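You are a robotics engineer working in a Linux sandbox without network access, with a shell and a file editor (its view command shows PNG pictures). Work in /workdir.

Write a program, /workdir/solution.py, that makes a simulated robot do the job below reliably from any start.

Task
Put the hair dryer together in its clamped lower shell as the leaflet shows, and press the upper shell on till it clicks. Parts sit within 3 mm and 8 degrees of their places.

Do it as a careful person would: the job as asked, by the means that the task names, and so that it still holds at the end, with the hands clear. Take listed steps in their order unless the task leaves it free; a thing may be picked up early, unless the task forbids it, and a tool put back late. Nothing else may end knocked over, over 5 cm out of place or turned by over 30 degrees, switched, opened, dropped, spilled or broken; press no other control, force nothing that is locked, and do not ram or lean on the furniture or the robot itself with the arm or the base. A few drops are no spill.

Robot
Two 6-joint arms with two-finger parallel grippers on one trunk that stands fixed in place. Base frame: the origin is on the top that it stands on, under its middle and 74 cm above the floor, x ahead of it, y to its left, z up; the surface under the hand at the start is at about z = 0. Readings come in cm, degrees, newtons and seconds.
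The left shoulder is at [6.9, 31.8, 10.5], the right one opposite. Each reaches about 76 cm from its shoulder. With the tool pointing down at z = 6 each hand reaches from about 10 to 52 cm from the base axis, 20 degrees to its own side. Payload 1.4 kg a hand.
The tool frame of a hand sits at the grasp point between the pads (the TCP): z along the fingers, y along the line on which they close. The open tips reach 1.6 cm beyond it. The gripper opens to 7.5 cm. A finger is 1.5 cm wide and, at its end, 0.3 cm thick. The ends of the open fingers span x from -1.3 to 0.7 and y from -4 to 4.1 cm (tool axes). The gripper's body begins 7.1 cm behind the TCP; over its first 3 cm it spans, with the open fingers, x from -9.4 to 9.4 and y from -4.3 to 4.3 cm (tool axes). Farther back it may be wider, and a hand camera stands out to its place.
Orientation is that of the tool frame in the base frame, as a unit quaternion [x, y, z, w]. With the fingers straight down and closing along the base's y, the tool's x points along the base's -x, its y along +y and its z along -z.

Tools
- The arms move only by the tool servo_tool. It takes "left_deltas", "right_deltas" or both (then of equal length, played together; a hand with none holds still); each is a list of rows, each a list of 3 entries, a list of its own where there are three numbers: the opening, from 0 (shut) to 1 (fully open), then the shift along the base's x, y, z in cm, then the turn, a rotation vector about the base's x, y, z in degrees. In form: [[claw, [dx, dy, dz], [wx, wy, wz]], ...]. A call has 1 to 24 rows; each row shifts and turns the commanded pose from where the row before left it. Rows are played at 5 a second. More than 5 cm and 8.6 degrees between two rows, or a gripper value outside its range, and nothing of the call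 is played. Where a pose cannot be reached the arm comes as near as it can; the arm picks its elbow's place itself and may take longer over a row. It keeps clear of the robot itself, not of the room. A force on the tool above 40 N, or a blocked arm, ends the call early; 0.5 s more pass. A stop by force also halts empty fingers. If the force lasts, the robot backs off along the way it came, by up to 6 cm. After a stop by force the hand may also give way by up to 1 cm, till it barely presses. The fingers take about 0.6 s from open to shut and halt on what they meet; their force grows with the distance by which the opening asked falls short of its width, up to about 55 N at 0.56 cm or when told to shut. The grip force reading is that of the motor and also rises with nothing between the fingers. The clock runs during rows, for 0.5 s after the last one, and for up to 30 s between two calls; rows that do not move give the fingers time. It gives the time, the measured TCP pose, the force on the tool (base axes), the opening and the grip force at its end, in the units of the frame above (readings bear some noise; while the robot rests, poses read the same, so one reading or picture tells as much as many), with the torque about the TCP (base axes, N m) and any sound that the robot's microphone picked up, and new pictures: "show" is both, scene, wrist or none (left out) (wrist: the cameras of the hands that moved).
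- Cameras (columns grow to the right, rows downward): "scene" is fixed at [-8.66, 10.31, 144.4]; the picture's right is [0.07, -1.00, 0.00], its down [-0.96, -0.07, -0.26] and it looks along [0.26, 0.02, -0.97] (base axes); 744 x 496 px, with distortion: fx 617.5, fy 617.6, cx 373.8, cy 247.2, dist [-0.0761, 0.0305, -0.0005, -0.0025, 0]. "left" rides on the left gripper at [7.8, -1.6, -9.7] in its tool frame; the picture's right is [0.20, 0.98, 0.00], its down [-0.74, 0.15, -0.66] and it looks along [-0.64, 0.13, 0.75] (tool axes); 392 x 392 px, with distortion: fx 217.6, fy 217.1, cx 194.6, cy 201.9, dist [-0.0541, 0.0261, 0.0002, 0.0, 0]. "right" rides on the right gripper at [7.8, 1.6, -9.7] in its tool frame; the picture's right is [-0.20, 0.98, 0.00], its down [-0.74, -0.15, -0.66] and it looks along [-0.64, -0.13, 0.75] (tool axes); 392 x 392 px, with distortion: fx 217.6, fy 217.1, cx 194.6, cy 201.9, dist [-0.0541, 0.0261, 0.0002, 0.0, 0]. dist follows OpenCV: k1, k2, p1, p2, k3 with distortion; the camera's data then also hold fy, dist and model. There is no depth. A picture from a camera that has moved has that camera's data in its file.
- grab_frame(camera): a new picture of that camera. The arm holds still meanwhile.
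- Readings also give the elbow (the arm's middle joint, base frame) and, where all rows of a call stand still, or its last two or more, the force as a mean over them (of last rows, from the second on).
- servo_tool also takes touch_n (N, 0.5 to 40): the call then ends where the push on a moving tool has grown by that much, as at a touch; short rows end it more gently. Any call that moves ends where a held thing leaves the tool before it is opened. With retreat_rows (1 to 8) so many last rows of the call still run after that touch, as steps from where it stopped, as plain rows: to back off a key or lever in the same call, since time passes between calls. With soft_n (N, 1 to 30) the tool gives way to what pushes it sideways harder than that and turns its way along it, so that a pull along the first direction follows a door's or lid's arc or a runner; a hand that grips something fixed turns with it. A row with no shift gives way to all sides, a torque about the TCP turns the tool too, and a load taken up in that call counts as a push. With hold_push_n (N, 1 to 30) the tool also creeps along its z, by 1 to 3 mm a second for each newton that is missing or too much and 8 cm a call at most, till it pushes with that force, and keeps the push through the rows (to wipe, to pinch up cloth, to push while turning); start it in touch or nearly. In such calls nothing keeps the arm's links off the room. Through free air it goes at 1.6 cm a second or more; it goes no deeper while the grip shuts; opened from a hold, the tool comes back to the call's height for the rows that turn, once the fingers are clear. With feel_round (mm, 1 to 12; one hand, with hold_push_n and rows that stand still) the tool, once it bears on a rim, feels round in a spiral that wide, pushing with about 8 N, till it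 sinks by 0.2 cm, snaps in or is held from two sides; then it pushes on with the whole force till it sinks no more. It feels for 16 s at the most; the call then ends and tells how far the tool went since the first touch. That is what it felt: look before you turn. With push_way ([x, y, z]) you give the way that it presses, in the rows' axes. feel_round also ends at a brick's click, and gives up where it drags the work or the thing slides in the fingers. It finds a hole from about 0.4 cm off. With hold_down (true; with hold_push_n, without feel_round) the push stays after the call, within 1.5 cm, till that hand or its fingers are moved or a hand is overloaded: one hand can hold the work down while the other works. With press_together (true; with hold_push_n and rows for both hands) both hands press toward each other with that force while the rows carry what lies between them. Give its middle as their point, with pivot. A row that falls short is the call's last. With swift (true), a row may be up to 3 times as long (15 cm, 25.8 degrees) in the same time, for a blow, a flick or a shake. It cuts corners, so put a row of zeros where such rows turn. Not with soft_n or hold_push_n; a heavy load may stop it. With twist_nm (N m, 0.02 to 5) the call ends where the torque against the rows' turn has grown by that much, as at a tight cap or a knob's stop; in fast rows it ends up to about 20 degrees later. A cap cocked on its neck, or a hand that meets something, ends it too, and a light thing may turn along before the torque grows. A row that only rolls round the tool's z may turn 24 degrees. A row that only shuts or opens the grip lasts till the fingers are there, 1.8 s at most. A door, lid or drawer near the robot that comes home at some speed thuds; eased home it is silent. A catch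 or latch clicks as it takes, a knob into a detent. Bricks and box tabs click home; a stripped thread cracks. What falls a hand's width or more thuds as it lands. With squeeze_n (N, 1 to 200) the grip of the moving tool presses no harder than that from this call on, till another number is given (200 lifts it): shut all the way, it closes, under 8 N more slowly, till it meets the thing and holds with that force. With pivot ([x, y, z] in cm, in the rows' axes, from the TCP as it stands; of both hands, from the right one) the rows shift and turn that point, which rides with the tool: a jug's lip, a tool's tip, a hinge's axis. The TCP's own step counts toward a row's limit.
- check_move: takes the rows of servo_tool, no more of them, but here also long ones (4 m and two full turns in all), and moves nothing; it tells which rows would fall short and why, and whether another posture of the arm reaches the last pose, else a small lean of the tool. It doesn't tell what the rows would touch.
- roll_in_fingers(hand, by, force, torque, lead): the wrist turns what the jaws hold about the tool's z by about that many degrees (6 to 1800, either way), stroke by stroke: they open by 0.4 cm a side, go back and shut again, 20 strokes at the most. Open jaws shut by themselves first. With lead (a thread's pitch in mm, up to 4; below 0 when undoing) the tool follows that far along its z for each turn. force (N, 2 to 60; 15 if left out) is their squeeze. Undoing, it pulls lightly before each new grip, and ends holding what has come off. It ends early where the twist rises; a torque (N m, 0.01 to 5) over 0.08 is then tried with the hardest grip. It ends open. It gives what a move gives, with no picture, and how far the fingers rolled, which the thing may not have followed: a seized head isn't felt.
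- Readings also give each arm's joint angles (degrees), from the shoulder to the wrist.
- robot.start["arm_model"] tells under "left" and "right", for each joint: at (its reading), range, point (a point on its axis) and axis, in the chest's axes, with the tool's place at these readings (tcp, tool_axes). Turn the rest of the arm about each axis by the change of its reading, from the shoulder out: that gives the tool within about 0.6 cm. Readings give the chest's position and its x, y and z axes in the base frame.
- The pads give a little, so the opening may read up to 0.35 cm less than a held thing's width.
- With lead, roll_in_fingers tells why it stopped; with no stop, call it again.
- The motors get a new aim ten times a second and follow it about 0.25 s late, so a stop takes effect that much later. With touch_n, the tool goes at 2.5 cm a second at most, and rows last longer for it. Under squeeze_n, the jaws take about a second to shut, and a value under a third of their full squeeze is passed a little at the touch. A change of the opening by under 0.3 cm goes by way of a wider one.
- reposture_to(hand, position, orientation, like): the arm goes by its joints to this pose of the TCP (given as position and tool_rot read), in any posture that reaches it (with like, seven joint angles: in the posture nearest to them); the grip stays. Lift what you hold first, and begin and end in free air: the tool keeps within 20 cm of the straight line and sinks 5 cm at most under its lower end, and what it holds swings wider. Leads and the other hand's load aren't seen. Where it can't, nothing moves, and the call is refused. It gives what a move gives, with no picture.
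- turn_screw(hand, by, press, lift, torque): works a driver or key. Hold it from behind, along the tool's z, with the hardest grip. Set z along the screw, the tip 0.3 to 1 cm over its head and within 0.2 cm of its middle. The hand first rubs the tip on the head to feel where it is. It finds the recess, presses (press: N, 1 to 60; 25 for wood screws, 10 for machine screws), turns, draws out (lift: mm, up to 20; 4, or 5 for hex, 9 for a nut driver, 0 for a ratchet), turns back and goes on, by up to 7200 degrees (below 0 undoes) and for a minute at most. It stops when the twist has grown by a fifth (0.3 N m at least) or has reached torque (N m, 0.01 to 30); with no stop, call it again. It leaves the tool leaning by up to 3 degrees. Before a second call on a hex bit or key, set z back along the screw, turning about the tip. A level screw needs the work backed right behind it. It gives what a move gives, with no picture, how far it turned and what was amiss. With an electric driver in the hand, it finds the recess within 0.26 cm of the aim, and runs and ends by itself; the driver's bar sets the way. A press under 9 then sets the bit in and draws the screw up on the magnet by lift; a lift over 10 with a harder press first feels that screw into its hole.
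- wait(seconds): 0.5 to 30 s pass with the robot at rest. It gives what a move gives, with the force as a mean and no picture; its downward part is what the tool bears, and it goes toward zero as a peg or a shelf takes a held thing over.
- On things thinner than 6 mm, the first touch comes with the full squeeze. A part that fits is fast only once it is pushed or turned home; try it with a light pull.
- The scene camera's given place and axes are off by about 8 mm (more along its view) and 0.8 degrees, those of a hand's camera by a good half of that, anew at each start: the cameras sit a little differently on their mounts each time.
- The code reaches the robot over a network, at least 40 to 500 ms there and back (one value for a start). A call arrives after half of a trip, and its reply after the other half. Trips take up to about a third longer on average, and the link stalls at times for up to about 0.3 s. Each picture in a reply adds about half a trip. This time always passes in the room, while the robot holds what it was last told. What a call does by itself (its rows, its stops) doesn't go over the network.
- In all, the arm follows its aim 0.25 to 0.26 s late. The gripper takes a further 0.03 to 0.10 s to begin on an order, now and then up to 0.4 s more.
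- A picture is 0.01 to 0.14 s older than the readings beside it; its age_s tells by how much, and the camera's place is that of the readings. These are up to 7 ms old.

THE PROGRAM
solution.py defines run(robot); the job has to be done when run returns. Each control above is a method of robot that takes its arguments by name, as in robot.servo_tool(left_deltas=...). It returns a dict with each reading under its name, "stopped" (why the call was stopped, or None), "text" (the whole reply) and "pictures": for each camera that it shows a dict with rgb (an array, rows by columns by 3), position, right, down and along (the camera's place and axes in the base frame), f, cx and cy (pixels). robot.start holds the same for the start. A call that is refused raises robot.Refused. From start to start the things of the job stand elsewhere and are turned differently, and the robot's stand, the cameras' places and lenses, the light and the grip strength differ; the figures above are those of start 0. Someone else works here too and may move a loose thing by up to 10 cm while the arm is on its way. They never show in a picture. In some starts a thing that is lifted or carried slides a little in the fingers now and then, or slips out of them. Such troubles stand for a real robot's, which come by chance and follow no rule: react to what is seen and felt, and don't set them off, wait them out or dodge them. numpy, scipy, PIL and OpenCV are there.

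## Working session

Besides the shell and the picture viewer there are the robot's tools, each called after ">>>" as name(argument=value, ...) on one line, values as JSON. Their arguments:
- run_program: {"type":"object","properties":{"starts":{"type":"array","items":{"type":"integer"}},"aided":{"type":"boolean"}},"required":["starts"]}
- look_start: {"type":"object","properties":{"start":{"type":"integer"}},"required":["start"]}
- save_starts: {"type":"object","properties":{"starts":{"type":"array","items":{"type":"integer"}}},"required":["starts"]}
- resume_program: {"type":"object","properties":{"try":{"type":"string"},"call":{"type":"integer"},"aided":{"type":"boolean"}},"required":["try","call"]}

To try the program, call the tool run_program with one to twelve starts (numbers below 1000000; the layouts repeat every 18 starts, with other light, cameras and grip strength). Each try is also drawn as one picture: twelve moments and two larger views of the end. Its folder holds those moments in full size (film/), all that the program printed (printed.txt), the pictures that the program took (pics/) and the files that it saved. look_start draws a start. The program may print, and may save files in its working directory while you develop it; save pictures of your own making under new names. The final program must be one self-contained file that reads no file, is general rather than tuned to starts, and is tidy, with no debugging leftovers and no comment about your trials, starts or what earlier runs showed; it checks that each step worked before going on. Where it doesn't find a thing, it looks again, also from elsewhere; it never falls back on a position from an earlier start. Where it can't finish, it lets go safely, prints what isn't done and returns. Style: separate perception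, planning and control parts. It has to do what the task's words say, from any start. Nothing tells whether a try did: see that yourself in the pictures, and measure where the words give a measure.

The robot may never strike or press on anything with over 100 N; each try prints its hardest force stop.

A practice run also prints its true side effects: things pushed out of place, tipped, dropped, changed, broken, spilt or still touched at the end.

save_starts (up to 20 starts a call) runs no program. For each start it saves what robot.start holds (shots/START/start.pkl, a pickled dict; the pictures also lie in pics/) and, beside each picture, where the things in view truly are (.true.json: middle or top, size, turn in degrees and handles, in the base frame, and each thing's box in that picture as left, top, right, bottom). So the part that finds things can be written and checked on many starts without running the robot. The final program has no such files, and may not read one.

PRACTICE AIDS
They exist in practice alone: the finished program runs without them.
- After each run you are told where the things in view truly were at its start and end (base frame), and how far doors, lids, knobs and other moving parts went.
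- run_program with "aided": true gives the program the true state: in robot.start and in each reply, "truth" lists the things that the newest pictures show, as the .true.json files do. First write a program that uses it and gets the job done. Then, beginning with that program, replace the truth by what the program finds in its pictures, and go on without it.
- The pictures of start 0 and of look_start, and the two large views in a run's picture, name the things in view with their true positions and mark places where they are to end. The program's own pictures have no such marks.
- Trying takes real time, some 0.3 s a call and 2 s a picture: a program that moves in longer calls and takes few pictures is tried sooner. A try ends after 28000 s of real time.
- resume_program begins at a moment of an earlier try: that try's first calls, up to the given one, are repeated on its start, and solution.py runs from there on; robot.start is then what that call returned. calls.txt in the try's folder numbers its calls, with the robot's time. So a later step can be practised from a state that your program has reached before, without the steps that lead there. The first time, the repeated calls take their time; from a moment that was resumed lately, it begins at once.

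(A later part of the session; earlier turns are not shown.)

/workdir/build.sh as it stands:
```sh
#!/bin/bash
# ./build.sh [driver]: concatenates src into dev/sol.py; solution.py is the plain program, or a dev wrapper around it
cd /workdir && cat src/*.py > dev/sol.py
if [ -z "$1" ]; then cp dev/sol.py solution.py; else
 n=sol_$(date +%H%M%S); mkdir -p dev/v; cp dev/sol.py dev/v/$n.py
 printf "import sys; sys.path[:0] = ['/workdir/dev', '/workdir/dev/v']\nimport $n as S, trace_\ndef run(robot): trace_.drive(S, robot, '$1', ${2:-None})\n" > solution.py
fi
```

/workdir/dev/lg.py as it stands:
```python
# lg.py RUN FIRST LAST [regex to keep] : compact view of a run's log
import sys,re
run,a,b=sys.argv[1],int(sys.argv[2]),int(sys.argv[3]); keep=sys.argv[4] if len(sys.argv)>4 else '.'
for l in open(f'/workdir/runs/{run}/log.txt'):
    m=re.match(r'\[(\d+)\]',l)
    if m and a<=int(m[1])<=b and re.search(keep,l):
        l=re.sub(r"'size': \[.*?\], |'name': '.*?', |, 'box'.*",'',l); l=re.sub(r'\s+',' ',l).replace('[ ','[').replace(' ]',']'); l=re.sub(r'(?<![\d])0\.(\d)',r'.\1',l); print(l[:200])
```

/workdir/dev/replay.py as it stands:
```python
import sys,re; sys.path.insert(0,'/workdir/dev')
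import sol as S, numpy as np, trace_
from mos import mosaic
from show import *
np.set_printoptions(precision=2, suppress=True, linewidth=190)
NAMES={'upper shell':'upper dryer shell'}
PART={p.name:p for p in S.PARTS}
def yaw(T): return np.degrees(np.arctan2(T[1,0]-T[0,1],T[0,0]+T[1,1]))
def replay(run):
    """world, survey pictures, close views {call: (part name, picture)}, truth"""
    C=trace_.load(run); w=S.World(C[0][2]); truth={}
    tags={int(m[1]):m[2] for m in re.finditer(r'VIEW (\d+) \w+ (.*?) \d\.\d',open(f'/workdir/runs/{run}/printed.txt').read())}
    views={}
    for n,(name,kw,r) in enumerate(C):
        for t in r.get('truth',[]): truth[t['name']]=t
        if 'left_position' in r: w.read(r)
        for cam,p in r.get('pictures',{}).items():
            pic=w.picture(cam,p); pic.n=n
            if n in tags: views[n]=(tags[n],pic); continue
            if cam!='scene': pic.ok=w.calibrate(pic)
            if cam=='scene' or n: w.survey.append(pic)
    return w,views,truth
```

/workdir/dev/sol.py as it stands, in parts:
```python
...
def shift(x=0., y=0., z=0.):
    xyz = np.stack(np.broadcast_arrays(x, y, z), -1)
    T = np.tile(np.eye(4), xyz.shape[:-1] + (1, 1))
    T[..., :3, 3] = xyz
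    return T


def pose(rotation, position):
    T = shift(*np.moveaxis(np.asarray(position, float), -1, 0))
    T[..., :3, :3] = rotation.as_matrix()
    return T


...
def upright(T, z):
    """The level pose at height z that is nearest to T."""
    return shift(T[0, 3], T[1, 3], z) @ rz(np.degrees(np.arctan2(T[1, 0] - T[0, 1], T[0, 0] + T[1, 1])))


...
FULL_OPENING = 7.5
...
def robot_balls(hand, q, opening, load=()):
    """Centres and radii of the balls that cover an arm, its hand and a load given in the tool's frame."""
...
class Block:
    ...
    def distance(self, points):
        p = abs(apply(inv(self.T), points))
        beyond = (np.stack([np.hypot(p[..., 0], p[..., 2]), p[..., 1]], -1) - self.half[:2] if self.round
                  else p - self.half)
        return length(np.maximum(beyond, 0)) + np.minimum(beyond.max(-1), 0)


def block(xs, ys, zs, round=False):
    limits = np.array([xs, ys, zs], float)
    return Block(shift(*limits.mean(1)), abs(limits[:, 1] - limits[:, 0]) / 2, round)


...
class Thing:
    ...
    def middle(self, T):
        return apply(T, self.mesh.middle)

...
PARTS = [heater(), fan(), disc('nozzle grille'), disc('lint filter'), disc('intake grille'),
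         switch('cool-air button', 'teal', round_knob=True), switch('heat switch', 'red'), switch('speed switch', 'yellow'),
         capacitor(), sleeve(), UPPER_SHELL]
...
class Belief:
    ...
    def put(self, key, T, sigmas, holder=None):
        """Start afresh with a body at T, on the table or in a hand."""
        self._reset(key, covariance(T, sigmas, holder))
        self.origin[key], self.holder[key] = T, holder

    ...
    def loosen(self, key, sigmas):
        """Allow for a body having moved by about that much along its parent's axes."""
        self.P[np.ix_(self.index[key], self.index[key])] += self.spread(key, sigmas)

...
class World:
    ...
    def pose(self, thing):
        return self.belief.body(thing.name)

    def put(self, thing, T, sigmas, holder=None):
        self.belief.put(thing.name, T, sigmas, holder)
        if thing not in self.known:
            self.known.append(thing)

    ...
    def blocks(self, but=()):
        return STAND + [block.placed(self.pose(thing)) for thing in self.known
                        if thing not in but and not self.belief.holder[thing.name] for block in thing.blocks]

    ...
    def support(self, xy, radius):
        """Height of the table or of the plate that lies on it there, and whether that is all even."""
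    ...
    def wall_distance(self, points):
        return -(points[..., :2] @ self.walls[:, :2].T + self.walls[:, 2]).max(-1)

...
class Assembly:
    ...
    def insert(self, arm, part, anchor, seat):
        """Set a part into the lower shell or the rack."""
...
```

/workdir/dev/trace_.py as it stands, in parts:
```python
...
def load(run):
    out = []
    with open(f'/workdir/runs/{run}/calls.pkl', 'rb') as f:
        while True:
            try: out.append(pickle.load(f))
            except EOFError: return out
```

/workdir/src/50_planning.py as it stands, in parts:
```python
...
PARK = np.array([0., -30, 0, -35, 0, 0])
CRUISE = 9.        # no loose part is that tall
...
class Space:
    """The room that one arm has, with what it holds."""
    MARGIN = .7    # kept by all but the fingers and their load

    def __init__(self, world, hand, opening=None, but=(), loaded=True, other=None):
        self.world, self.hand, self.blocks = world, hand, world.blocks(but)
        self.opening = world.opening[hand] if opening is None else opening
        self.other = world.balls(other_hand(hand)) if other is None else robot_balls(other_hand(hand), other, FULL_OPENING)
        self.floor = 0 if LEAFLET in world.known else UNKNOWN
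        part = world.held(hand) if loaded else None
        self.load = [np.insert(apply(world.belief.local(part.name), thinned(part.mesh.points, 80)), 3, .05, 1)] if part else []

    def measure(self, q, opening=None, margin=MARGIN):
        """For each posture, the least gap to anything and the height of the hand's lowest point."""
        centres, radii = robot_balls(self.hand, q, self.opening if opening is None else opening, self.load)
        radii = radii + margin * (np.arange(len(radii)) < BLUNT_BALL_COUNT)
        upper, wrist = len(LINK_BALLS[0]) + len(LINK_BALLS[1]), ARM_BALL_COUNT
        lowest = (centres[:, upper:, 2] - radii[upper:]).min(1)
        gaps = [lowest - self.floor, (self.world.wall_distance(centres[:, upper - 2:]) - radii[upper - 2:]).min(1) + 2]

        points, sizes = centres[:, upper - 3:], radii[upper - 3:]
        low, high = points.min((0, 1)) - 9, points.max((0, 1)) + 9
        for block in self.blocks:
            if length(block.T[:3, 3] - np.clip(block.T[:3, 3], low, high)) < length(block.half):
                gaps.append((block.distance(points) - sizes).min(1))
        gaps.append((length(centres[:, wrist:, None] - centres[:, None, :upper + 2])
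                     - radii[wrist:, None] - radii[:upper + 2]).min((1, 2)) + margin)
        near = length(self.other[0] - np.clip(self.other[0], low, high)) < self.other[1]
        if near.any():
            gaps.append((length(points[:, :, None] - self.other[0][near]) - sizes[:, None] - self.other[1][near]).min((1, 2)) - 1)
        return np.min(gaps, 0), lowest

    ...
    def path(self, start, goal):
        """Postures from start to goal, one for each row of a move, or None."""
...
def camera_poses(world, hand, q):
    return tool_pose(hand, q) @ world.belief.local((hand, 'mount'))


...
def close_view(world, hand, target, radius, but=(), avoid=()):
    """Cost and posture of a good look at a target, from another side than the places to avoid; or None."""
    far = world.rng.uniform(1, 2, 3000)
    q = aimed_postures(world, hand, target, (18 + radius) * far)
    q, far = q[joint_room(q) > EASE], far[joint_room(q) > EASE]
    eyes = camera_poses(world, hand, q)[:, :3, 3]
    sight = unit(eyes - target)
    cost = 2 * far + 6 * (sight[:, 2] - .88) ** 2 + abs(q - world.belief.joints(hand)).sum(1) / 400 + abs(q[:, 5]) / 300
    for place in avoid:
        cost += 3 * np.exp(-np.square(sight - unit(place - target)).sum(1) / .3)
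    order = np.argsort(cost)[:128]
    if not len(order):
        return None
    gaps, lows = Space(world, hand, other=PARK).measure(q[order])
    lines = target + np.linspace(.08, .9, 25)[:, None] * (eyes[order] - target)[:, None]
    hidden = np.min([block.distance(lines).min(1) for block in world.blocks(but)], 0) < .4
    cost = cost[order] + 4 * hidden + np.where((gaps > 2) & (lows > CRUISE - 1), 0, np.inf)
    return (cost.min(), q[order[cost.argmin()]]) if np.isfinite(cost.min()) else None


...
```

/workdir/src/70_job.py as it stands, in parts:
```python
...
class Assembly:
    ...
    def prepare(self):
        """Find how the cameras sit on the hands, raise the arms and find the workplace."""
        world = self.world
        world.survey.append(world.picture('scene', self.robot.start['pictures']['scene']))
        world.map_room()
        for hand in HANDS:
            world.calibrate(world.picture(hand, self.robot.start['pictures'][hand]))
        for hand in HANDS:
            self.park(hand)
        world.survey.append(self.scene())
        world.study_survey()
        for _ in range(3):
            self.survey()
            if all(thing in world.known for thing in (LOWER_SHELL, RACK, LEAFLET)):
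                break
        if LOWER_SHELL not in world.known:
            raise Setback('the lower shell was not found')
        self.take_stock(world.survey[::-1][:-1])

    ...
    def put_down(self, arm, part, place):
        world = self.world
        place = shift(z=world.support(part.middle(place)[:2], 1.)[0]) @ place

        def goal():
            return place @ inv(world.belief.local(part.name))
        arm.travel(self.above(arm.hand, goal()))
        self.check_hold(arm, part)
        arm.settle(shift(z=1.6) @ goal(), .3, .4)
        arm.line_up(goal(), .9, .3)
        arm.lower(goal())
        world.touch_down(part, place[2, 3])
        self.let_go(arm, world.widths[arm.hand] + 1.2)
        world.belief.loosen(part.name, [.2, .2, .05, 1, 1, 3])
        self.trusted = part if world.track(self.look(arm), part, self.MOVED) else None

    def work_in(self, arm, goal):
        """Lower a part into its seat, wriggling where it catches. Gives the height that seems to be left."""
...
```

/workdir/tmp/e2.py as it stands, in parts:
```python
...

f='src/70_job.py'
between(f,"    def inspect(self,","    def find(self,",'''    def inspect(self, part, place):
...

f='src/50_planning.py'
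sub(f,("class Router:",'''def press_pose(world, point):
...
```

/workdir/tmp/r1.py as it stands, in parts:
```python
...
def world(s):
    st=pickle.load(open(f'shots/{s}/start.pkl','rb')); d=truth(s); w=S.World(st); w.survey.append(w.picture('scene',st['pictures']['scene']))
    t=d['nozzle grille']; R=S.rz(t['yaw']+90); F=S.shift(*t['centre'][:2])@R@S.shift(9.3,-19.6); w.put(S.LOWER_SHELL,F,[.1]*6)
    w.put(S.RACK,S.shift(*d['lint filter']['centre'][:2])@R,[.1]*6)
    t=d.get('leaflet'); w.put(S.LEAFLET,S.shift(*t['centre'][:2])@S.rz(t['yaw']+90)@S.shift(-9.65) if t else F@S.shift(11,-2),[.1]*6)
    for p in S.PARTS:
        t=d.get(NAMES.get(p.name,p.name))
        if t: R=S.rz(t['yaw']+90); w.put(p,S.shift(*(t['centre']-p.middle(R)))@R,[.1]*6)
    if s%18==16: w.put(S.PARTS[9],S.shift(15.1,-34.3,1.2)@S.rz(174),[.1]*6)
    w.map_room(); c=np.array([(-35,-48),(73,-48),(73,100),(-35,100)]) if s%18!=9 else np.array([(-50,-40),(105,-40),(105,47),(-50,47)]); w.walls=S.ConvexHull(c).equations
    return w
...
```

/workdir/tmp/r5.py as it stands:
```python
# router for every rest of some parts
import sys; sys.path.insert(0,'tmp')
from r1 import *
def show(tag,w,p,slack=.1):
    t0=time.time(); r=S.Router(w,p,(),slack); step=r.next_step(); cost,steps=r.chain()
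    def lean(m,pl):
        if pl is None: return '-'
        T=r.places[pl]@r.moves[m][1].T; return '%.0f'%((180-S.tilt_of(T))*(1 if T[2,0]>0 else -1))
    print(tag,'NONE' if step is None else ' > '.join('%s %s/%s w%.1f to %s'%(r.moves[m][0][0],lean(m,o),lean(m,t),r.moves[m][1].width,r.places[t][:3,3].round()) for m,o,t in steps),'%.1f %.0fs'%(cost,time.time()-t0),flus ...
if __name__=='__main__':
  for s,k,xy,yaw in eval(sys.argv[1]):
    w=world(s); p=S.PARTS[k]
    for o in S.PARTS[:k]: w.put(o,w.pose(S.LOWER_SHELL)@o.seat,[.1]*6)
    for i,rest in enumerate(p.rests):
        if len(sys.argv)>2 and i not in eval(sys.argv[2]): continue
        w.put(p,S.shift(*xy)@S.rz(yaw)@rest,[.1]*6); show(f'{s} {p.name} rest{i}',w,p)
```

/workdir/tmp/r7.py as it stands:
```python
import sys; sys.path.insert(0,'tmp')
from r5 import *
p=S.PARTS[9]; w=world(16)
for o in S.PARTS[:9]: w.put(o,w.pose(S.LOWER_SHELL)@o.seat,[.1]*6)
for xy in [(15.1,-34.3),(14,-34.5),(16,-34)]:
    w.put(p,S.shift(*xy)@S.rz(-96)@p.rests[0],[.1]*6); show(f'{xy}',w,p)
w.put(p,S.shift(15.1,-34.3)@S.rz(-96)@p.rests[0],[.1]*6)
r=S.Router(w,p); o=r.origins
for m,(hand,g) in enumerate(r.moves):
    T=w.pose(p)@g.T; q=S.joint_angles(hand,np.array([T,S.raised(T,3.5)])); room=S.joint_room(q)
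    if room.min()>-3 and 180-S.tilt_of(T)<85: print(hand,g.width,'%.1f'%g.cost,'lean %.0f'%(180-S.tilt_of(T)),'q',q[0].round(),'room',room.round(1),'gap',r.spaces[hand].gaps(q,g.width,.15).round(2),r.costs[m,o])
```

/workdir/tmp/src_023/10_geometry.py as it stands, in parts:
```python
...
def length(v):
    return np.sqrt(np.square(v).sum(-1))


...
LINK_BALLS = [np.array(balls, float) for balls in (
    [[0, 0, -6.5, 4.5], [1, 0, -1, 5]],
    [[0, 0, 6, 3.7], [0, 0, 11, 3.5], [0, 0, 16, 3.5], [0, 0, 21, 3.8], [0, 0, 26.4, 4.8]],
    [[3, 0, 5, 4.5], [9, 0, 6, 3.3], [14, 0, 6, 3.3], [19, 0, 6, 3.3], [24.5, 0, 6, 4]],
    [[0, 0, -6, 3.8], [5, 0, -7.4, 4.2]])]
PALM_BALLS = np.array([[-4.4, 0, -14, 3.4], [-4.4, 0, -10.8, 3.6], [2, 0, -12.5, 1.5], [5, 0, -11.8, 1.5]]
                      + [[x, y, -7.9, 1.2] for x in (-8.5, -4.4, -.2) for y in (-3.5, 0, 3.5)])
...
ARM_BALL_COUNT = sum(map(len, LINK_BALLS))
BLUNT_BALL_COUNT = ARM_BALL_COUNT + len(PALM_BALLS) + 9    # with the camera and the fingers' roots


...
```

```bash
cd /workdir; (python tmp/r1.py 0 1 2 3 4 5 6 7 8 > tmp/before_a.txt & OMP_NUM_THREADS=1 python tmp/r1.py 9 10 11 12 13 14 15 16 17 > tmp/before_b.txt; wait) 2>&1 | tail -3; python - <<'E'
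import sys; sys.path.insert(0,'dev'); from ed import sub
sub('src/10_geometry.py',
('''BLUNT_BALL_COUNT = ARM_BALL_COUNT + len(PALM_BALLS) + 9    # with the camera and the fingers' roots
''','''CAMERA_BALL_INDEX = ARM_BALL_COUNT + len(PALM_BALLS)
BLUNT_BALL_COUNT = CAMERA_BALL_INDEX + 9    # with the camera and the fingers' roots
'''))
sub('src/50_planning.py',
('''    MARGIN = .7    # kept by all but the fingers and their load
''','''    MARGIN = .7    # kept by all but the fingers and their load
    ALOOF = 1.8    # the arm's own control keeps its hand that far from its base and upper arm
'''),
('''        radii = radii + margin * (np.arange(len(radii)) < BLUNT_BALL_COUNT)
        upper, wrist = len(LINK_BALLS[0]) + len(LINK_BALLS[1]), ARM_BALL_COUNT
        lowest = (centres[:, upper:, 2] - radii[upper:]).min(1)
        gaps = [lowest - self.floor, (self.world.wall_distance(centres[:, upper - 2:]) - radii[upper - 2:]).min(1) + 2]
''','''        upper, wrist, index = len(LINK_BALLS[0]) + len(LINK_BALLS[1]), ARM_BALL_COUNT, np.arange(len(radii))
        kept = radii + np.where(index == CAMERA_BALL_INDEX, -.4, self.ALOOF)
        own = length(centres[:, wrist:, None] - centres[:, None, :upper + 2]) - kept[wrist:, None] - radii[:upper + 2]

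        radii = radii + margin * (index < BLUNT_BALL_COUNT)
        lowest = (centres[:, upper:, 2] - radii[upper:]).min(1)
        walls = self.world.wall_distance(centres[:, upper - 2:]) - radii[upper - 2:]
        gaps = [own.min((1, 2)), lowest - self.floor, walls.min(1) + 2]
'''),
('''        gaps.append((length(centres[:, wrist:, None] - centres[:, None, :upper + 2])
                     - radii[wrist:, None] - radii[:upper + 2]).min((1, 2)) + margin)
''',''))
E
./build.sh; export OMP_NUM_THREADS=1; (python tmp/r1.py 0 1 2 3 4 5 6 7 8 > tmp/after_a.txt & python tmp/r1.py 9 10 11 12 13 14 15 16 17 > tmp/after_b.txt; wait); cat tmp/before_[ab].txt | sed 's/ [0-9]*s$//' > tmp/b.txt; cat tmp/after_[ab].txt | sed 's/ [0-9]*s$//' > tmp/c.txt; cat tmp/c.txt; python - <<'E'
for a,b in zip(open('/workdir/tmp/b.txt'),open('/workdir/tmp/c.txt')):
    for x,y in zip(a.split(),b.split()):
        if x!=y: print(a.split()[0],x,'->',y)
E
```

```text
0 heat:L0>L10(2.3) fan :L0>L10(2.3) nozz:L10(0.5) lint:L10(0.3) inta:L10(0.3) cool:R0>L0(2.2) heat:L0(0.1) spee:L0(0.1) capa:L10(0.4) cord:R0>L0(2.2) uppe:R30>L0(3.3)
1 heat:L10>L10(2.4) fan :L10(0.2) nozz:L10(0.5) lint:L10(0.3) inta:L10(0.3) cool:L10(0.1) heat:L0(0.1) spee:L10(0.1) capa:L0(0.2) cord:R0>L0(2.2) uppe:R20>L0(2.8)
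2 heat:L0>L0(2.2) fan :L10(0.2) nozz:L0(0.5) lint:L10(0.3) inta:L10(0.3) cool:L0(0.1) heat:L10(0.1) spee:R30(1.5) capa:R10(0.8) cord:L10(0.2) uppe:R0>L0(3.4)
3 heat:L10>L10(3.8) fan :L10(0.2) nozz:L10(0.5) lint:L10(0.5) inta:L10(0.6) cool:L10(0.2) heat:R20(1.0) spee:R30w0.7(2.8) capa:R20(0.7) cord:R30w4.6>R10(11.9) uppe:R20(0.8)
4 heat:L10(1.5) fan :L0>L10(2.3) nozz:L10(0.5) lint:L10(0.3) inta:L10(0.3) cool:L10(1.0) heat:L0(0.1) spee:R30w0.7(2.5) capa:L0(0.2) cord:R0>L0(2.1) uppe:R0>L0(2.5)
5 heat:L10(0.1) fan :L10>L10(3.3) nozz:L10(0.5) lint:L10(0.3) inta:L10(0.3) cool:L0(0.1) heat:R0>L0(2.2) spee:L10(0.1) capa:L0(0.1) cord:R0>L0(2.2) uppe:R0>L0(2.4)
6 heat:L10(0.1) fan :L20w7.2>L10(14.5) nozz:L10(0.5) lint:L10(0.3) inta:L10(0.3) cool:R0>L10(2.2) heat:L0(0.2) spee:R0>L0(2.2) capa:L0(0.1) cord:R40>L0(3.9) uppe:R10>L0(3.0)
7 heat:L0(0.1) fan :L10(0.1) nozz:L0(0.5) lint:L10(0.3) ? cool:L0(0.1) heat:R20w0.7(0.7) spee:L10(0.1) capa:R30(1.4) cord:L0(0.1) uppe:R30(1.4)
8 heat:L30w5.2>L10(8.9) fan :L10(0.5) nozz:L10(0.5) lint:L10(0.3) inta:L10(0.3) cool:L0(0.1) heat:L20(0.5) ? capa:R0>L0(2.3) cord:L20(0.6) uppe:R0>L0(3.2)
9 heat:L0(0.3) fan :L10(0.7) nozz:L0(0.5) lint:L20(0.7) inta:L20(0.8) cool:R30(1.4) heat:R20(0.6) spee:L47>R20(5.1) capa:L43>R10(4.2) cord:L20w4.6(5.4) uppe:L65w0.8>L20(25.6)
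10 heat:L0>L0(2.2) fan :L10(0.3) nozz:L0(0.5) lint:L10(0.3) inta:L10(0.3) cool:L0(0.1) heat:L0(0.1) spee:L10(0.1) capa:R0>L0(2.4) cord:L20(0.6) uppe:R20>L0(3.7)
11 heat:L0(0.1) fan :L10(0.4) nozz:L0(0.5) lint:L10(0.3) inta:L10(0.3) cool:L0(0.1) heat:L10(0.1) spee:L20(0.5) capa:L30(1.3) cord:L0(0.1) uppe:R10>L0(2.8)
12 heat:L10(0.7) fan :L10(0.2) nozz:L10(0.5) lint:L10(0.3) inta:L10(0.3) cool:L0(0.1) heat:L10(0.1) spee:L10(0.2) capa:L0(0.1) cord:L10(0.2) uppe:R10>L0(2.7)
13 heat:L0(0.2) fan :L10(0.1) nozz:L10(0.5) lint:L10(0.3) inta:L10(0.4) cool:R10(0.7) heat:L0(0.1) spee:R30(2.0) capa:R0(0.4) cord:R10>L0(2.3) uppe:R20(0.7)
14 heat:L10(0.1) fan :L10(0.8) nozz:L10(0.5) lint:L10(0.3) inta:L10(0.3) cool:L0(0.2) heat:R0>L0(2.2) spee:L20w0.7(0.8) capa:L0(0.1) cord:R0>L0(2.2) uppe:R20>L0(2.7)
15 heat:L10>L10(2.5) fan :L10(0.9) nozz:L10(0.5) lint:L10(0.3) inta:L10(0.3) cool:L10(0.1) heat:L40(2.2) ? capa:L20w1.1(1.7) cord:L0(0.1) uppe:R10>L0(2.7)
16 heat:L0(0.1) fan :L10(0.1) nozz:L0(0.5) lint:L10(0.3) ? cool:R20(1.1) heat:L0(0.1) ? capa:L0(0.2) cord:R40>L0(3.9) uppe:R30(1.4)
17 heat:L10(0.3) fan :L10(0.1) nozz:L10(0.5) lint:L10(0.3) inta:L10(0.3) ? heat:L0(0.1) spee:L0(0.1) ? cord:L30(1.3) uppe:R30>L0(3.9)
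0 :L7(1.6) -> :L0>L10(2.3)
0 cool:R0>L0(2.3) -> cool:R0>L0(2.2)
1 heat:L20>L10(2.7) -> heat:L10>L10(2.4)
5 cord:R10>L0(2.3) -> cord:R0>L0(2.2)
6 heat:L0w0.7(0.3) -> heat:L0(0.2)
6 cord:R30w4.6>L0(5.9) -> cord:R40>L0(3.9)
9 heat:L0(0.6) -> heat:L0(0.3)
11 capa:R0>L0(2.2) -> capa:L30(1.3)
13 cool:R20(0.6) -> cool:R10(0.7)
13 spee:R0w0.7>L0(2.5) -> spee:R30(2.0)
13 cord:R10>L0(2.7) -> cord:R10>L0(2.3)
16 cord:R40>L0(7.9) -> cord:R40>L0(3.9)
```

```bash
cd /workdir; sed -i 's/S.rz(174)/S.rz(-96)/' tmp/r1.py; python tmp/r7.py > tmp/o.txt; head -3 tmp/o.txt; grep -E "right 4.6 1.7|right 2.16 0.0" tmp/o.txt | cut -c1-170 | grep -v "gap \[ *-[2-9]\|gap \[-1[0-9]"
```

```text
(15.1, -34.3) r 40/40 w4.6 to [20. -5.  1.] > l -0/-0 w2.2 to [20. 14.  5.] 10.9 4s
(14, -34.5) r 40/40 w4.6 to [20. -5.  1.] > l -0/-0 w2.2 to [20. 14.  5.] 10.9 4s
(16, -34) r 30/30 w4.6 to [20. -5.  1.] > l -0/-0 w2.2 to [20. 14.  5.] 6.7 3s
right 2.16 0.0 lean 0 q [-45. -33.  59. -26.  -0. -51.] room [24.  15.2] gap [-1.81 -0.41] [0.04]
right 2.16 0.0 lean 10 q [-55. -23.  57. -26.   7. -41.] room [24.3 14.9] gap [-0.87 -0.24] [0.08]
right 2.16 0.0 lean 43 q [ 47.   4.  59. -26. -24.  29.] room [24.2 13.2] gap [-1.8  -1.49] [0.76]
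right 2.16 0.0 lean 47 q [ 49.   9.  58. -26. -25.  26.] room [24.1 13.4] gap [-1.45 -1.41] [inf]
right 2.16 0.0 lean 50 q [ 49.  13.  57. -26. -26.  24.] room [24.  13.4] gap [-1.18 -1.33] [inf]
right 4.6 1.7 lean 20 q [-15.  -2.  47. -26.  -3.   8.] room [23.7 14.4] gap [-1.85 -0.7 ] [1.9]
right 4.6 1.7 lean 30 q [-14.   9.  42. -22.  -4.   7.] room [19.9 11. ] gap [-0.58 -0.02] [2.16]
right 4.6 1.7 lean 40 q [-13.  20.  37. -18.  -5.   5.] room [15.5  7.4] gap [0.43 0.52] [2.6]
right 4.6 1.7 lean 43 q [-13.  23.  36. -16.  -5.   5.] room [14.2  6.2] gap [-0.17  0.72] [inf]
right 4.6 1.7 lean 47 q [-13.  28.  34. -14.  -5.   5.] room [12.3  4.7] gap [-0.97  1.01] [inf]
right 4.6 1.7 lean 50 q [-13.  31.  32. -13.  -5.   4.] room [10.9  3.5] gap [-1.56  1.25] [inf]
```

```bash
cd /workdir; python - <<'E'
import sys; sys.path.insert(0,'dev'); from ed import sub
sub('src/50_planning.py',
('''    order = np.argsort(cost)[:128]
    if not len(order):
        return None
    gaps, lows = Space(world, hand, other=PARK).measure(q[order])
    lines = target + np.linspace(.08, .9, 25)[:, None] * (eyes[order] - target)[:, None]
    hidden = np.min([block.distance(lines).min(1) for block in world.blocks(but)], 0) < .4
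    cost = cost[order] + 4 * hidden + np.where((gaps > 2) & (lows > CRUISE - 1), 0, np.inf)
''','''    lines = target + np.linspace(.08, .9, 25)[:, None] * (eyes - target)[:, None]
    centres, radii = robot_balls(hand, q, FULL_OPENING)
    past_arm = length(lines[:, :, None] - centres[:, None, :ARM_BALL_COUNT]) - radii[:ARM_BALL_COUNT]
    cost += 4 * (np.min([block.distance(lines).min(1) for block in world.blocks(but)], 0) < .4) + 6 * (past_arm.min((1, 2)) < 2)
    order = np.argsort(cost)[:128]
    gaps, lows = Space(world, hand, other=PARK).measure(q[order])
    cost = cost[order] + np.where((gaps > 1.5) & (lows > CRUISE - 1), 0, np.inf)
'''),
('''    eyes = camera_poses(world, hand, q)[:, :3, 3]
    sight''','''    if not len(q):
        return None
    eyes = camera_poses(world, hand, q)[:, :3, 3]
    sight'''))
E
./build.sh; cat > tmp/r8.py <<'E'
import sys; sys.path.insert(0,'tmp')
from r5 import *
w=world(16); p=S.PARTS[9]
for tgt in [(15.1,-34.3,1.2),(16,-29,1.2),(12,-22,1),(17,35,2.6),(40,20,5),(8,-2,1.5),(20,-43,1.5)]:
    for hand in S.HANDS:
        t=time.time(); v=S.close_view(w,hand,np.array(tgt),2.7,[p])
        if v:
            eye=S.camera_poses(w,hand,v[1])[:3,3]; v2=S.close_view(w,hand,np.array(tgt),2.7,[p],[eye])
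            print(tgt,hand,'%.1f'%v[0],v[1].round(),eye.round(),v2 and ('%.1f'%v2[0],S.camera_poses(w,hand,v2[1])[:3,3].round()),'%.1fs'%(time.time()-t))
        else: print(tgt,hand,None)
E
python tmp/r8.py
```

```text
(15.1, -34.3, 1.2) left 3.4 [-77.  30. -17. -51.   2.  90.] [  6. -22.  23.] ('4.1', array([ 25., -19.,  19.])) 0.3s
(15.1, -34.3, 1.2) right 2.5 [  3. -11.  31. -10. -10. -27.] [ 15. -24.  20.] ('3.1', array([ 20., -43.,  21.])) 0.0s
(16, -29, 1.2) left 2.9 [-67.  55. -58. -29. -30.  21.] [ 15. -14.  18.] ('4.7', array([ 28., -16.,  19.])) 0.3s
(16, -29, 1.2) right 2.5 [ -0. -28.  39. -14.   5. -33.] [ 12. -22.  21.] ('3.1', array([ 17., -39.,  21.])) 0.0s
(12, -22, 1) left 2.8 [-80.  26. -14. -39.   5.  44.] [  4. -10.  18.] ('3.3', array([ 24., -11.,  15.])) 0.3s
(12, -22, 1) right 2.8 [ 25. -16.  35.  -9.  20. -21.] [  9. -20.  24.] ('3.6', array([ 22., -25.,  19.])) 0.0s
(17, 35, 2.6) left 2.4 [ 29. -28.  30. -10.  -0.  -1.] [10. 31. 23.] ('3.3', array([11., 47., 20.])) 0.0s
(17, 35, 2.6) right 3.3 [ 69.  33. -12. -64.  11. -69.] [10. 19. 19.] ('4.5', array([29., 19., 23.])) 0.3s
(40, 20, 5) left 2.2 [-13.  18. -14. -12.  -4.   8.] [30. 21. 24.] ('3.3', array([38.,  5., 20.])) 0.2s
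(40, 20, 5) right 2.7 [ 42.  35. -23. -49.  15. -67.] [31. 11. 22.] ('3.8', array([46.,  4., 21.])) 0.3s
(8, -2, 1.5) left 2.5 [-66.  18.  -5. -15. -15.  15.] [10.  5. 23.] ('3.8', array([16., -9., 23.])) 0.2s
(8, -2, 1.5) right 2.5 [ 70.   0.  15. -23.   4.  -1.] [ 10. -13.  20.] ('3.7', array([23., -4., 19.])) 0.2s
(20, -43, 1.5) left 3.9 [-68.  38. -13. -84. -18.  92.] [ 13. -24.  22.] ('5.3', array([ 33., -21.,  20.])) 0.2s
(20, -43, 1.5) right 2.4 [-20.  -3.  20. -15.  -9.  -4.] [ 19. -33.  21.] ('3.7', array([  7., -45.,  21.])) 0.1s
```

```bash
cd /workdir; python - <<'E'
import sys; sys.path.insert(0,'dev')
import trace_
C=trace_.load('024_start46')
for n in [*range(66,75),92,93,94,*range(112,120),130,131,132,*range(151,158),172,173,174]:
    name,kw,r=C[n]
    for t in r.get('truth',[]):
        if t['name']=='cord sleeve': print(n,name[:5],t['centre'],'yaw',t['yaw'],'tilt',t['tilt'],r.get('left_opening'),r.get('right_opening'),r.get('left_force') if n>80 else r.get('right_force'))
E
python dev/lg.py 024_start46 70 76 "track.*cord"; python dev/lg.py 024_start46 115 119 "track.*cord"
```

```text
66 servo [18.9, -10.0, 1.6] yaw -61.0 tilt 155 0.0 2.31 [0.6, -1.0, 1.5]
67 servo [18.9, -10.0, 1.5] yaw -61.0 tilt 156 0.0 2.31 [-0.1, 0.7, 2.6]
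68 servo [18.9, -10.0, 1.5] yaw -61.0 tilt 157 0.0 2.31 [-1.1, -0.7, 1.9]
69 servo [18.8, -9.9, 1.5] yaw -61.0 tilt 157 0.0 2.31 [-1.3, 0.3, 3.0]
70 servo [18.7, -10.0, 1.6] yaw -61.0 tilt 157 0.0 2.31 [2.5, -1.3, -1.5]
71 servo [18.8, -10.1, 1.5] yaw -60.0 tilt 161 0.0 3.49 [0.7, -0.2, 1.2]
72 servo [18.9, -10.8, 1.2] yaw -71.0 tilt 180 0.0 3.54 [-1.7, 0.0, 0.5]
73 grab_ [18.9, -10.8, 1.2] yaw -71.0 tilt 180 None None None
74 servo [18.9, -10.8, 1.2] yaw -71.0 tilt 180 0.0 3.54 [-0.2, -2.2, -0.7]
92 servo [18.9, -10.8, 1.2] yaw -71.0 tilt 180 4.33 3.54 [-0.2, 2.5, -0.7]
93 servo [19.0, -10.9, 1.3] yaw -70.0 tilt 176 2.28 3.54 [-0.8, 1.2, 0.2]
94 servo [19.0, -10.9, 3.7] yaw -70.0 tilt 174 2.25 3.54 [0.3, -0.4, -2.0]
112 servo [10.6, 58.8, 1.3] yaw -147.0 tilt 99 2.25 3.54 [2.2, -0.6, 1.3]
113 servo [10.6, 58.8, 1.3] yaw -146.0 tilt 99 2.25 3.54 [-0.4, -1.0, 1.8]
114 servo [10.7, 58.8, 1.3] yaw -144.0 tilt 99 2.25 3.54 [-0.5, -0.8, 0.7]
115 servo [10.8, 58.7, 1.4] yaw -141.0 tilt 99 2.25 3.54 [-1.7, -0.9, -0.9]
116 servo [10.9, 58.7, 1.3] yaw -154.0 tilt 100 3.52 3.54 [-1.0, -0.1, 1.9]
117 servo [10.8, 58.6, 1.1] yaw 117.0 tilt 90 3.53 3.54 [1.5, -0.4, 0.4]
118 grab_ [10.8, 58.6, 1.1] yaw 117.0 tilt 90 None None None
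119 servo [10.8, 58.6, 1.1] yaw 117.0 tilt 90 4.33 3.54 [0.1, -0.5, 0.3]
130 servo [10.8, 58.6, 1.1] yaw 117.0 tilt 90 4.33 3.54 [1.4, 2.3, -0.2]
131 servo [11.0, 58.7, 1.2] yaw -150.0 tilt 96 2.4 3.54 [1.4, 1.4, 3.4]
132 servo [10.9, 58.8, 4.3] yaw -150.0 tilt 101 2.32 3.54 [0.3, -1.2, -1.1]
151 servo [15.2, 64.1, 1.4] yaw -5.0 tilt 13 2.31 3.54 [1.0, -0.5, 1.9]
152 servo [15.3, 64.1, 1.4] yaw -5.0 tilt 13 2.31 3.54 [-1.3, 0.8, 2.5]
153 servo [15.3, 64.1, 1.4] yaw -5.0 tilt 13 2.31 3.54 [-1.4, 1.4, -0.7]
154 servo [15.3, 64.1, 1.3] yaw -4.0 tilt 9 3.53 3.54 [-1.9, 1.5, 1.1]
155 servo [15.0, 64.0, 1.2] yaw -2.0 tilt 0 3.54 3.54 [2.2, -2.5, 0.1]
156 grab_ [15.0, 64.0, 1.2] yaw -2.0 tilt 0 None None None
157 servo [15.0, 64.0, 1.2] yaw -2.0 tilt 0 4.32 3.54 [-0.2, -0.3, 2.0]
172 servo [15.0, 64.0, 1.2] yaw -2.0 tilt 0 4.32 3.54 [-0.2, -1.0, 0.5]
173 servo [15.3, 64.1, 1.4] yaw -4.0 tilt 15 2.19 3.54 [1.3, 0.2, 4.6]
174 servo [15.2, 63.7, 3.6] yaw -5.0 tilt 17 2.15 3.54 [0.0, 0.3, -2.1]
[73] track 73 cord sleeve q.75 c.75 e.50 n86 d[.19 -1.56 -.11 .46 -.94 -9.25] at [19.91 -11.44 1.44] y-159 err [1.01 -.64 .24] y2 (t180) ev4.1 
[118] track 118 cord sleeve q.89 c.85 e.62 n74 d[-.06 -.38 -.12 .46 .49 -.15] at [10.28 59.47 1.52] y120 err [-.52 .87 .42] y-87 (t90) ev7.2 
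```

```bash
cd /workdir; python - <<'E'
import sys; sys.path.insert(0,'dev'); from ed import sub
sub('src/70_job.py',
('''        world = self.world
        place = shift(z=world.support(part.middle(place)[:2], 1.)[0]) @ place
''','''        world, floor = self.world, self.world.support(part.middle(place)[:2], 1.)[0]
        place = shift(z=floor) @ place
'''),
('''        world.belief.loosen(part.name, [.2, .2, .05, 1, 1, 3])
''','''        world.belief.loosen(part.name, [.2, .2, .05, 1, 1, 3])
        if any(length((place - brink)[2, :3]) < .1 for brink in part.brinks):
            world.put(part, upright(world.pose(part), floor) @ part.rests[0], [.5, .5, .05, 1, 1, 8])
'''))
E
./build.sh job
```

```text
(no output)
```

>>> run_program(starts=[52,34,60,57,62,63], aided=true)

```text
start 52: the program ran to its end; ended at 854 s after 590 calls; force stops 0; side effects: none; picture: runs/027_start52/film.png
truly, at the start (base frame, cm): nozzle grille middle [26.5, 34.0, 3.0], turned -90.0 degrees; lint filter middle [27.5, 39.0, 4.1], turned -90.0 degrees; intake grille middle [27.5, 44.0, 4.1], turned -90.0 degrees; heater coil middle [23.5, 23.8, 3.2], turned -132.0 degrees; fan motor middle [16.5, 48.6, 3.6], turned 1.0 degrees; cool-air button middle [18.9, -27.6, 1.6], turned 151.0 degrees; speed switch middle [23.1, -38.3, 1.6], turned 140.0 degrees; capacitor middle [40.8, 4.7, 1.1], turned -28.0 degrees; cord sleeve middle [15.1, -34.3, 1.2], turned 174.0 degrees; upper dryer shell middle [35.1, -20.5, 2.2], turned -90.0 degrees; leaflet middle [56.8, 11.8, 13.3], turned -87.0 degrees
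truly, at the end (base frame, cm): nozzle grille middle [35.5, 26.3, 5.1], turned -90.0 degrees; cool-air button middle [29.9, 14.4, 5.5], turned -90.0 degrees; heat switch middle [27.6, 14.4, 5.5], turned 90.0 degrees; speed switch middle [25.3, 14.4, 5.5], turned -89.0 degrees; cord sleeve middle [19.2, 14.5, 5.2], turned -90.0 degrees; upper dryer shell middle [29.2, 18.1, 7.2], turned -90.0 degrees; leaflet middle [56.8, 11.8, 13.3], turned -87.0 degrees
cord sleeve: the cord sleeve is not where it was
cord sleeve: the cord sleeve is not where it was
   [583] heard: snap
The hair dryer is assembled and its upper shell has clicked home.
calls 590 cpu 119 s robot time 854.3 MB 220

start 34: the program ran to its end; ended at 1361 s after 785 calls; force stops 0; side effects: none; picture: runs/027_start34/film.png
truly, at the start (base frame, cm): nozzle grille middle [26.5, 34.0, 3.0], turned -90.0 degrees; lint filter middle [27.5, 39.0, 4.1], turned -90.0 degrees; intake grille middle [27.5, 44.0, 4.1], turned -90.0 degrees; heater coil middle [23.5, 23.8, 3.2], turned -132.0 degrees; fan motor middle [16.5, 48.6, 3.6], turned 1.0 degrees; cool-air button middle [18.9, -27.6, 1.6], turned 151.0 degrees; heat switch middle [22.7, 3.0, 1.6], turned -21.0 degrees; speed switch middle [23.1, -38.3, 1.6], turned 140.0 degrees; capacitor middle [40.8, 4.7, 1.1], turned -28.0 degrees; upper dryer shell middle [35.1, -20.5, 2.2], turned -90.0 degrees; leaflet middle [56.8, 11.8, 13.3], turned -87.0 degrees
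truly, at the end (base frame, cm): cool-air button middle [29.9, 14.4, 5.5], turned -90.0 degrees; heat switch middle [27.6, 14.4, 5.5], turned 90.0 degrees; speed switch middle [25.3, 14.4, 5.5], turned -91.0 degrees; cord sleeve middle [19.2, 14.3, 5.2], turned -90.0 degrees; upper dryer shell middle [29.1, 18.1, 7.2], turned -90.0 degrees; leaflet middle [56.8, 11.8, 13.3], turned -87.0 degrees
cord sleeve: the cord sleeve was not found
cord sleeve: the cord sleeve was not found
cord sleeve: the cord sleeve was not found
cord sleeve: the cord sleeve was not found
   [779] heard: snap
The hair dryer is assembled and its upper shell has clicked home.
calls 785 cpu 251 s robot time 1361.1 MB 374

start 60: the program ran to its end; ended at 860 s after 602 calls; force stops 0; side effects: none; picture: runs/027_start60/film.png
truly, at the start (base frame, cm): nozzle grille middle [31.5, 39.0, 3.0], turned -90.0 degrees; lint filter middle [32.5, 44.0, 4.1], turned -90.0 degrees; intake grille middle [32.5, 49.0, 4.1], turned -90.0 degrees; heater coil middle [32.6, 26.6, 3.2], turned 177.0 degrees; fan motor middle [44.7, 56.8, 3.6], turned 40.0 degrees; cool-air button middle [32.4, -36.4, 1.6], turned -142.0 degrees; heat switch middle [18.3, 21.6, 1.6], turned -144.0 degrees; speed switch middle [27.5, -34.2, 1.6], turned -160.0 degrees; capacitor middle [37.9, 7.6, 1.1], turned -71.0 degrees; cord sleeve middle [15.8, -29.0, 1.2], turned 107.0 degrees; upper dryer shell middle [51.7, -19.1, 2.2], turned -4.0 degrees; clean sled middle [30.0, 91.0, 1.6], turned -90.0 degrees; taped drive lid middle [42.1, 87.0, 2.5], turned -90.0 degrees
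truly, at the end (base frame, cm): nozzle grille middle [40.5, 31.3, 5.1], turned -90.0 degrees; lint filter middle [40.5, 16.4, 5.1], turned -90.0 degrees; intake grille middle [40.5, 15.0, 5.2], turned -90.0 degrees; heater coil middle [40.5, 27.5, 5.2], turned -90.0 degrees; fan motor middle [40.5, 20.2, 5.1], turned -90.0 degrees; cool-air button middle [34.9, 19.4, 5.5], turned -89.0 degrees; heat switch middle [32.6, 19.4, 5.5], turned 90.0 degrees; speed switch middle [30.3, 19.4, 5.5], turned -90.0 degrees; capacitor middle [27.8, 19.4, 5.0], turned -90.0 degrees; cord sleeve middle [15.8, -29.0, 1.2], turned 107.0 degrees; upper dryer shell middle [51.7, -19.1, 2.2], turned -4.0 degrees; leaflet middle [61.4, 19.3, 13.3], turned -89.0 degrees
cord sleeve: the right hand fell short
cord sleeve: the right hand fell short
cord sleeve: the right hand fell short
cord sleeve: the right hand fell short
cord sleeve: the right hand fell short
cord sleeve: the right hand fell short
Not done: the cord sleeve could not be fitted. Parts that are not in their places: cord sleeve, upper shell.
calls 602 cpu 131 s robot time 859.6 MB 278

start 57: the program ran to its end; ended at 825 s after 599 calls; force stops 0; side effects: none; picture: runs/027_start57/film.png
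truly, at the start (base frame, cm): nozzle grille middle [31.5, 29.0, 3.0], turned -90.0 degrees; lint filter middle [32.5, 34.0, 4.1], turned -90.0 degrees; intake grille middle [32.5, 39.0, 4.1], turned -90.0 degrees; heater coil middle [58.8, 39.3, 2.6], turned -152.0 degrees; fan motor middle [35.1, 48.3, 3.6], turned -72.0 degrees; cool-air button middle [40.9, 1.4, 1.6], turned 32.0 degrees; heat switch middle [15.3, -42.5, 1.6], turned 168.0 degrees; speed switch middle [55.0, -13.9, 1.6], turned 51.0 degrees; capacitor middle [44.6, -6.9, 1.1], turned -20.0 degrees; cord sleeve middle [41.4, -44.9, 1.2], turned -86.0 degrees; upper dryer shell middle [40.1, -25.5, 2.2], turned -90.0 degrees; leaflet middle [60.4, 10.7, 13.3], turned -91.0 degrees
truly, at the end (base frame, cm): nozzle grille middle [40.5, 21.3, 5.1], turned -90.0 degrees; cool-air button middle [34.9, 9.4, 5.5], turned 90.0 degrees; heat switch middle [32.6, 9.4, 5.5], turned -90.0 degrees; cord sleeve middle [24.2, 9.5, 5.2], turned -92.0 degrees; upper dryer shell middle [34.1, 13.1, 7.2], turned -90.0 degrees; leaflet middle [60.4, 10.7, 13.3], turned -91.0 degrees
   [593] heard: snap
The hair dryer is assembled and its upper shell has clicked home.
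calls 599 cpu 150 s robot time 824.9 MB 252

start 62: the program ran to its end; ended at 974 s after 770 calls; force stops 0; side effects: none; picture: runs/027_start62/film.png
truly, at the start (base frame, cm): nozzle grille middle [31.5, 39.0, 3.0], turned -90.0 degrees; lint filter middle [32.5, 44.0, 4.1], turned -90.0 degrees; intake grille middle [32.5, 49.0, 4.1], turned -90.0 degrees; heater coil middle [57.9, 52.5, 2.6], turned -144.0 degrees; fan motor middle [16.2, 24.5, 3.6], turned -25.0 degrees; cool-air button middle [18.6, 5.1, 1.6], turned -31.0 degrees; heat switch middle [49.1, 8.4, 1.6], turned -74.0 degrees; speed switch middle [35.7, 3.8, 1.6], turned 146.0 degrees; capacitor middle [27.7, -33.2, 1.1], turned 134.0 degrees; cord sleeve middle [23.8, -14.3, 1.2], turned 134.0 degrees; upper dryer shell middle [49.0, -21.7, 2.2], turned 15.0 degrees; taped drive lid middle [42.1, 87.0, 2.5], turned -90.0 degrees
truly, at the end (base frame, cm): cool-air button middle [34.9, 19.4, 5.5], turned 90.0 degrees; heat switch middle [32.6, 19.4, 5.5], turned -91.0 degrees; speed switch middle [30.3, 19.4, 5.5], turned 90.0 degrees; cord sleeve middle [24.2, 19.3, 5.2], turned -91.0 degrees; upper dryer shell middle [34.1, 23.1, 7.2], turned -90.0 degrees; leaflet middle [61.7, 20.2, 13.3], turned -90.0 degrees
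   [764] heard: snap
The hair dryer is assembled and its upper shell has clicked home.
calls 770 cpu 98 s robot time 974.4 MB 251

start 63: the program ran to its end; ended at 1334 s after 939 calls; force stops 0; side effects: none; picture: runs/027_start63/film.png
truly, at the start (base frame, cm): nozzle grille middle [21.0, 1.5, 3.0], turned 0.0 degrees; lint filter middle [16.0, 2.5, 4.1], turned 0.0 degrees; intake grille middle [11.0, 2.5, 4.1], turned 0.0 degrees; heater coil middle [16.4, 22.8, 2.6], turned 65.0 degrees; fan motor middle [23.1, -13.4, 3.6], turned 96.0 degrees; cool-air button middle [59.3, -17.2, 1.6], turned -42.0 degrees; heat switch middle [44.9, -14.9, 1.6], turned -133.0 degrees; speed switch middle [55.3, 0.0, 1.6], turned 4.0 degrees; capacitor middle [62.3, 9.7, 1.1], turned 115.0 degrees; cord sleeve middle [56.5, 17.9, 1.2], turned 39.0 degrees; upper dryer shell middle [84.9, 15.0, 2.2], turned 136.0 degrees; leaflet middle [43.2, 33.8, 13.3], turned -3.0 degrees
truly, at the end (base frame, cm): intake grille middle [45.0, 10.5, 5.1], turned 0.0 degrees; cool-air button middle [40.6, 4.9, 5.5], turned 0.0 degrees; heat switch middle [40.6, 2.6, 5.5], turned 1.0 degrees; speed switch middle [40.6, 0.3, 5.5], turned 0.0 degrees; capacitor middle [40.6, -2.2, 5.0], turned 179.0 degrees; cord sleeve middle [40.6, -5.8, 5.2], turned 0.0 degrees; upper dryer shell middle [36.9, 4.2, 7.2], turned 0.0 degrees; leaflet middle [43.2, 33.8, 13.3], turned -3.0 degrees
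nozzle grille: the fingers did not close on the nozzle grille
speed switch: the fingers did not close on the speed switch
   [911] heard: snap
The hair dryer is assembled and its upper shell has clicked home.
calls 939 cpu 259 s robot time 1333.6 MB 248
```

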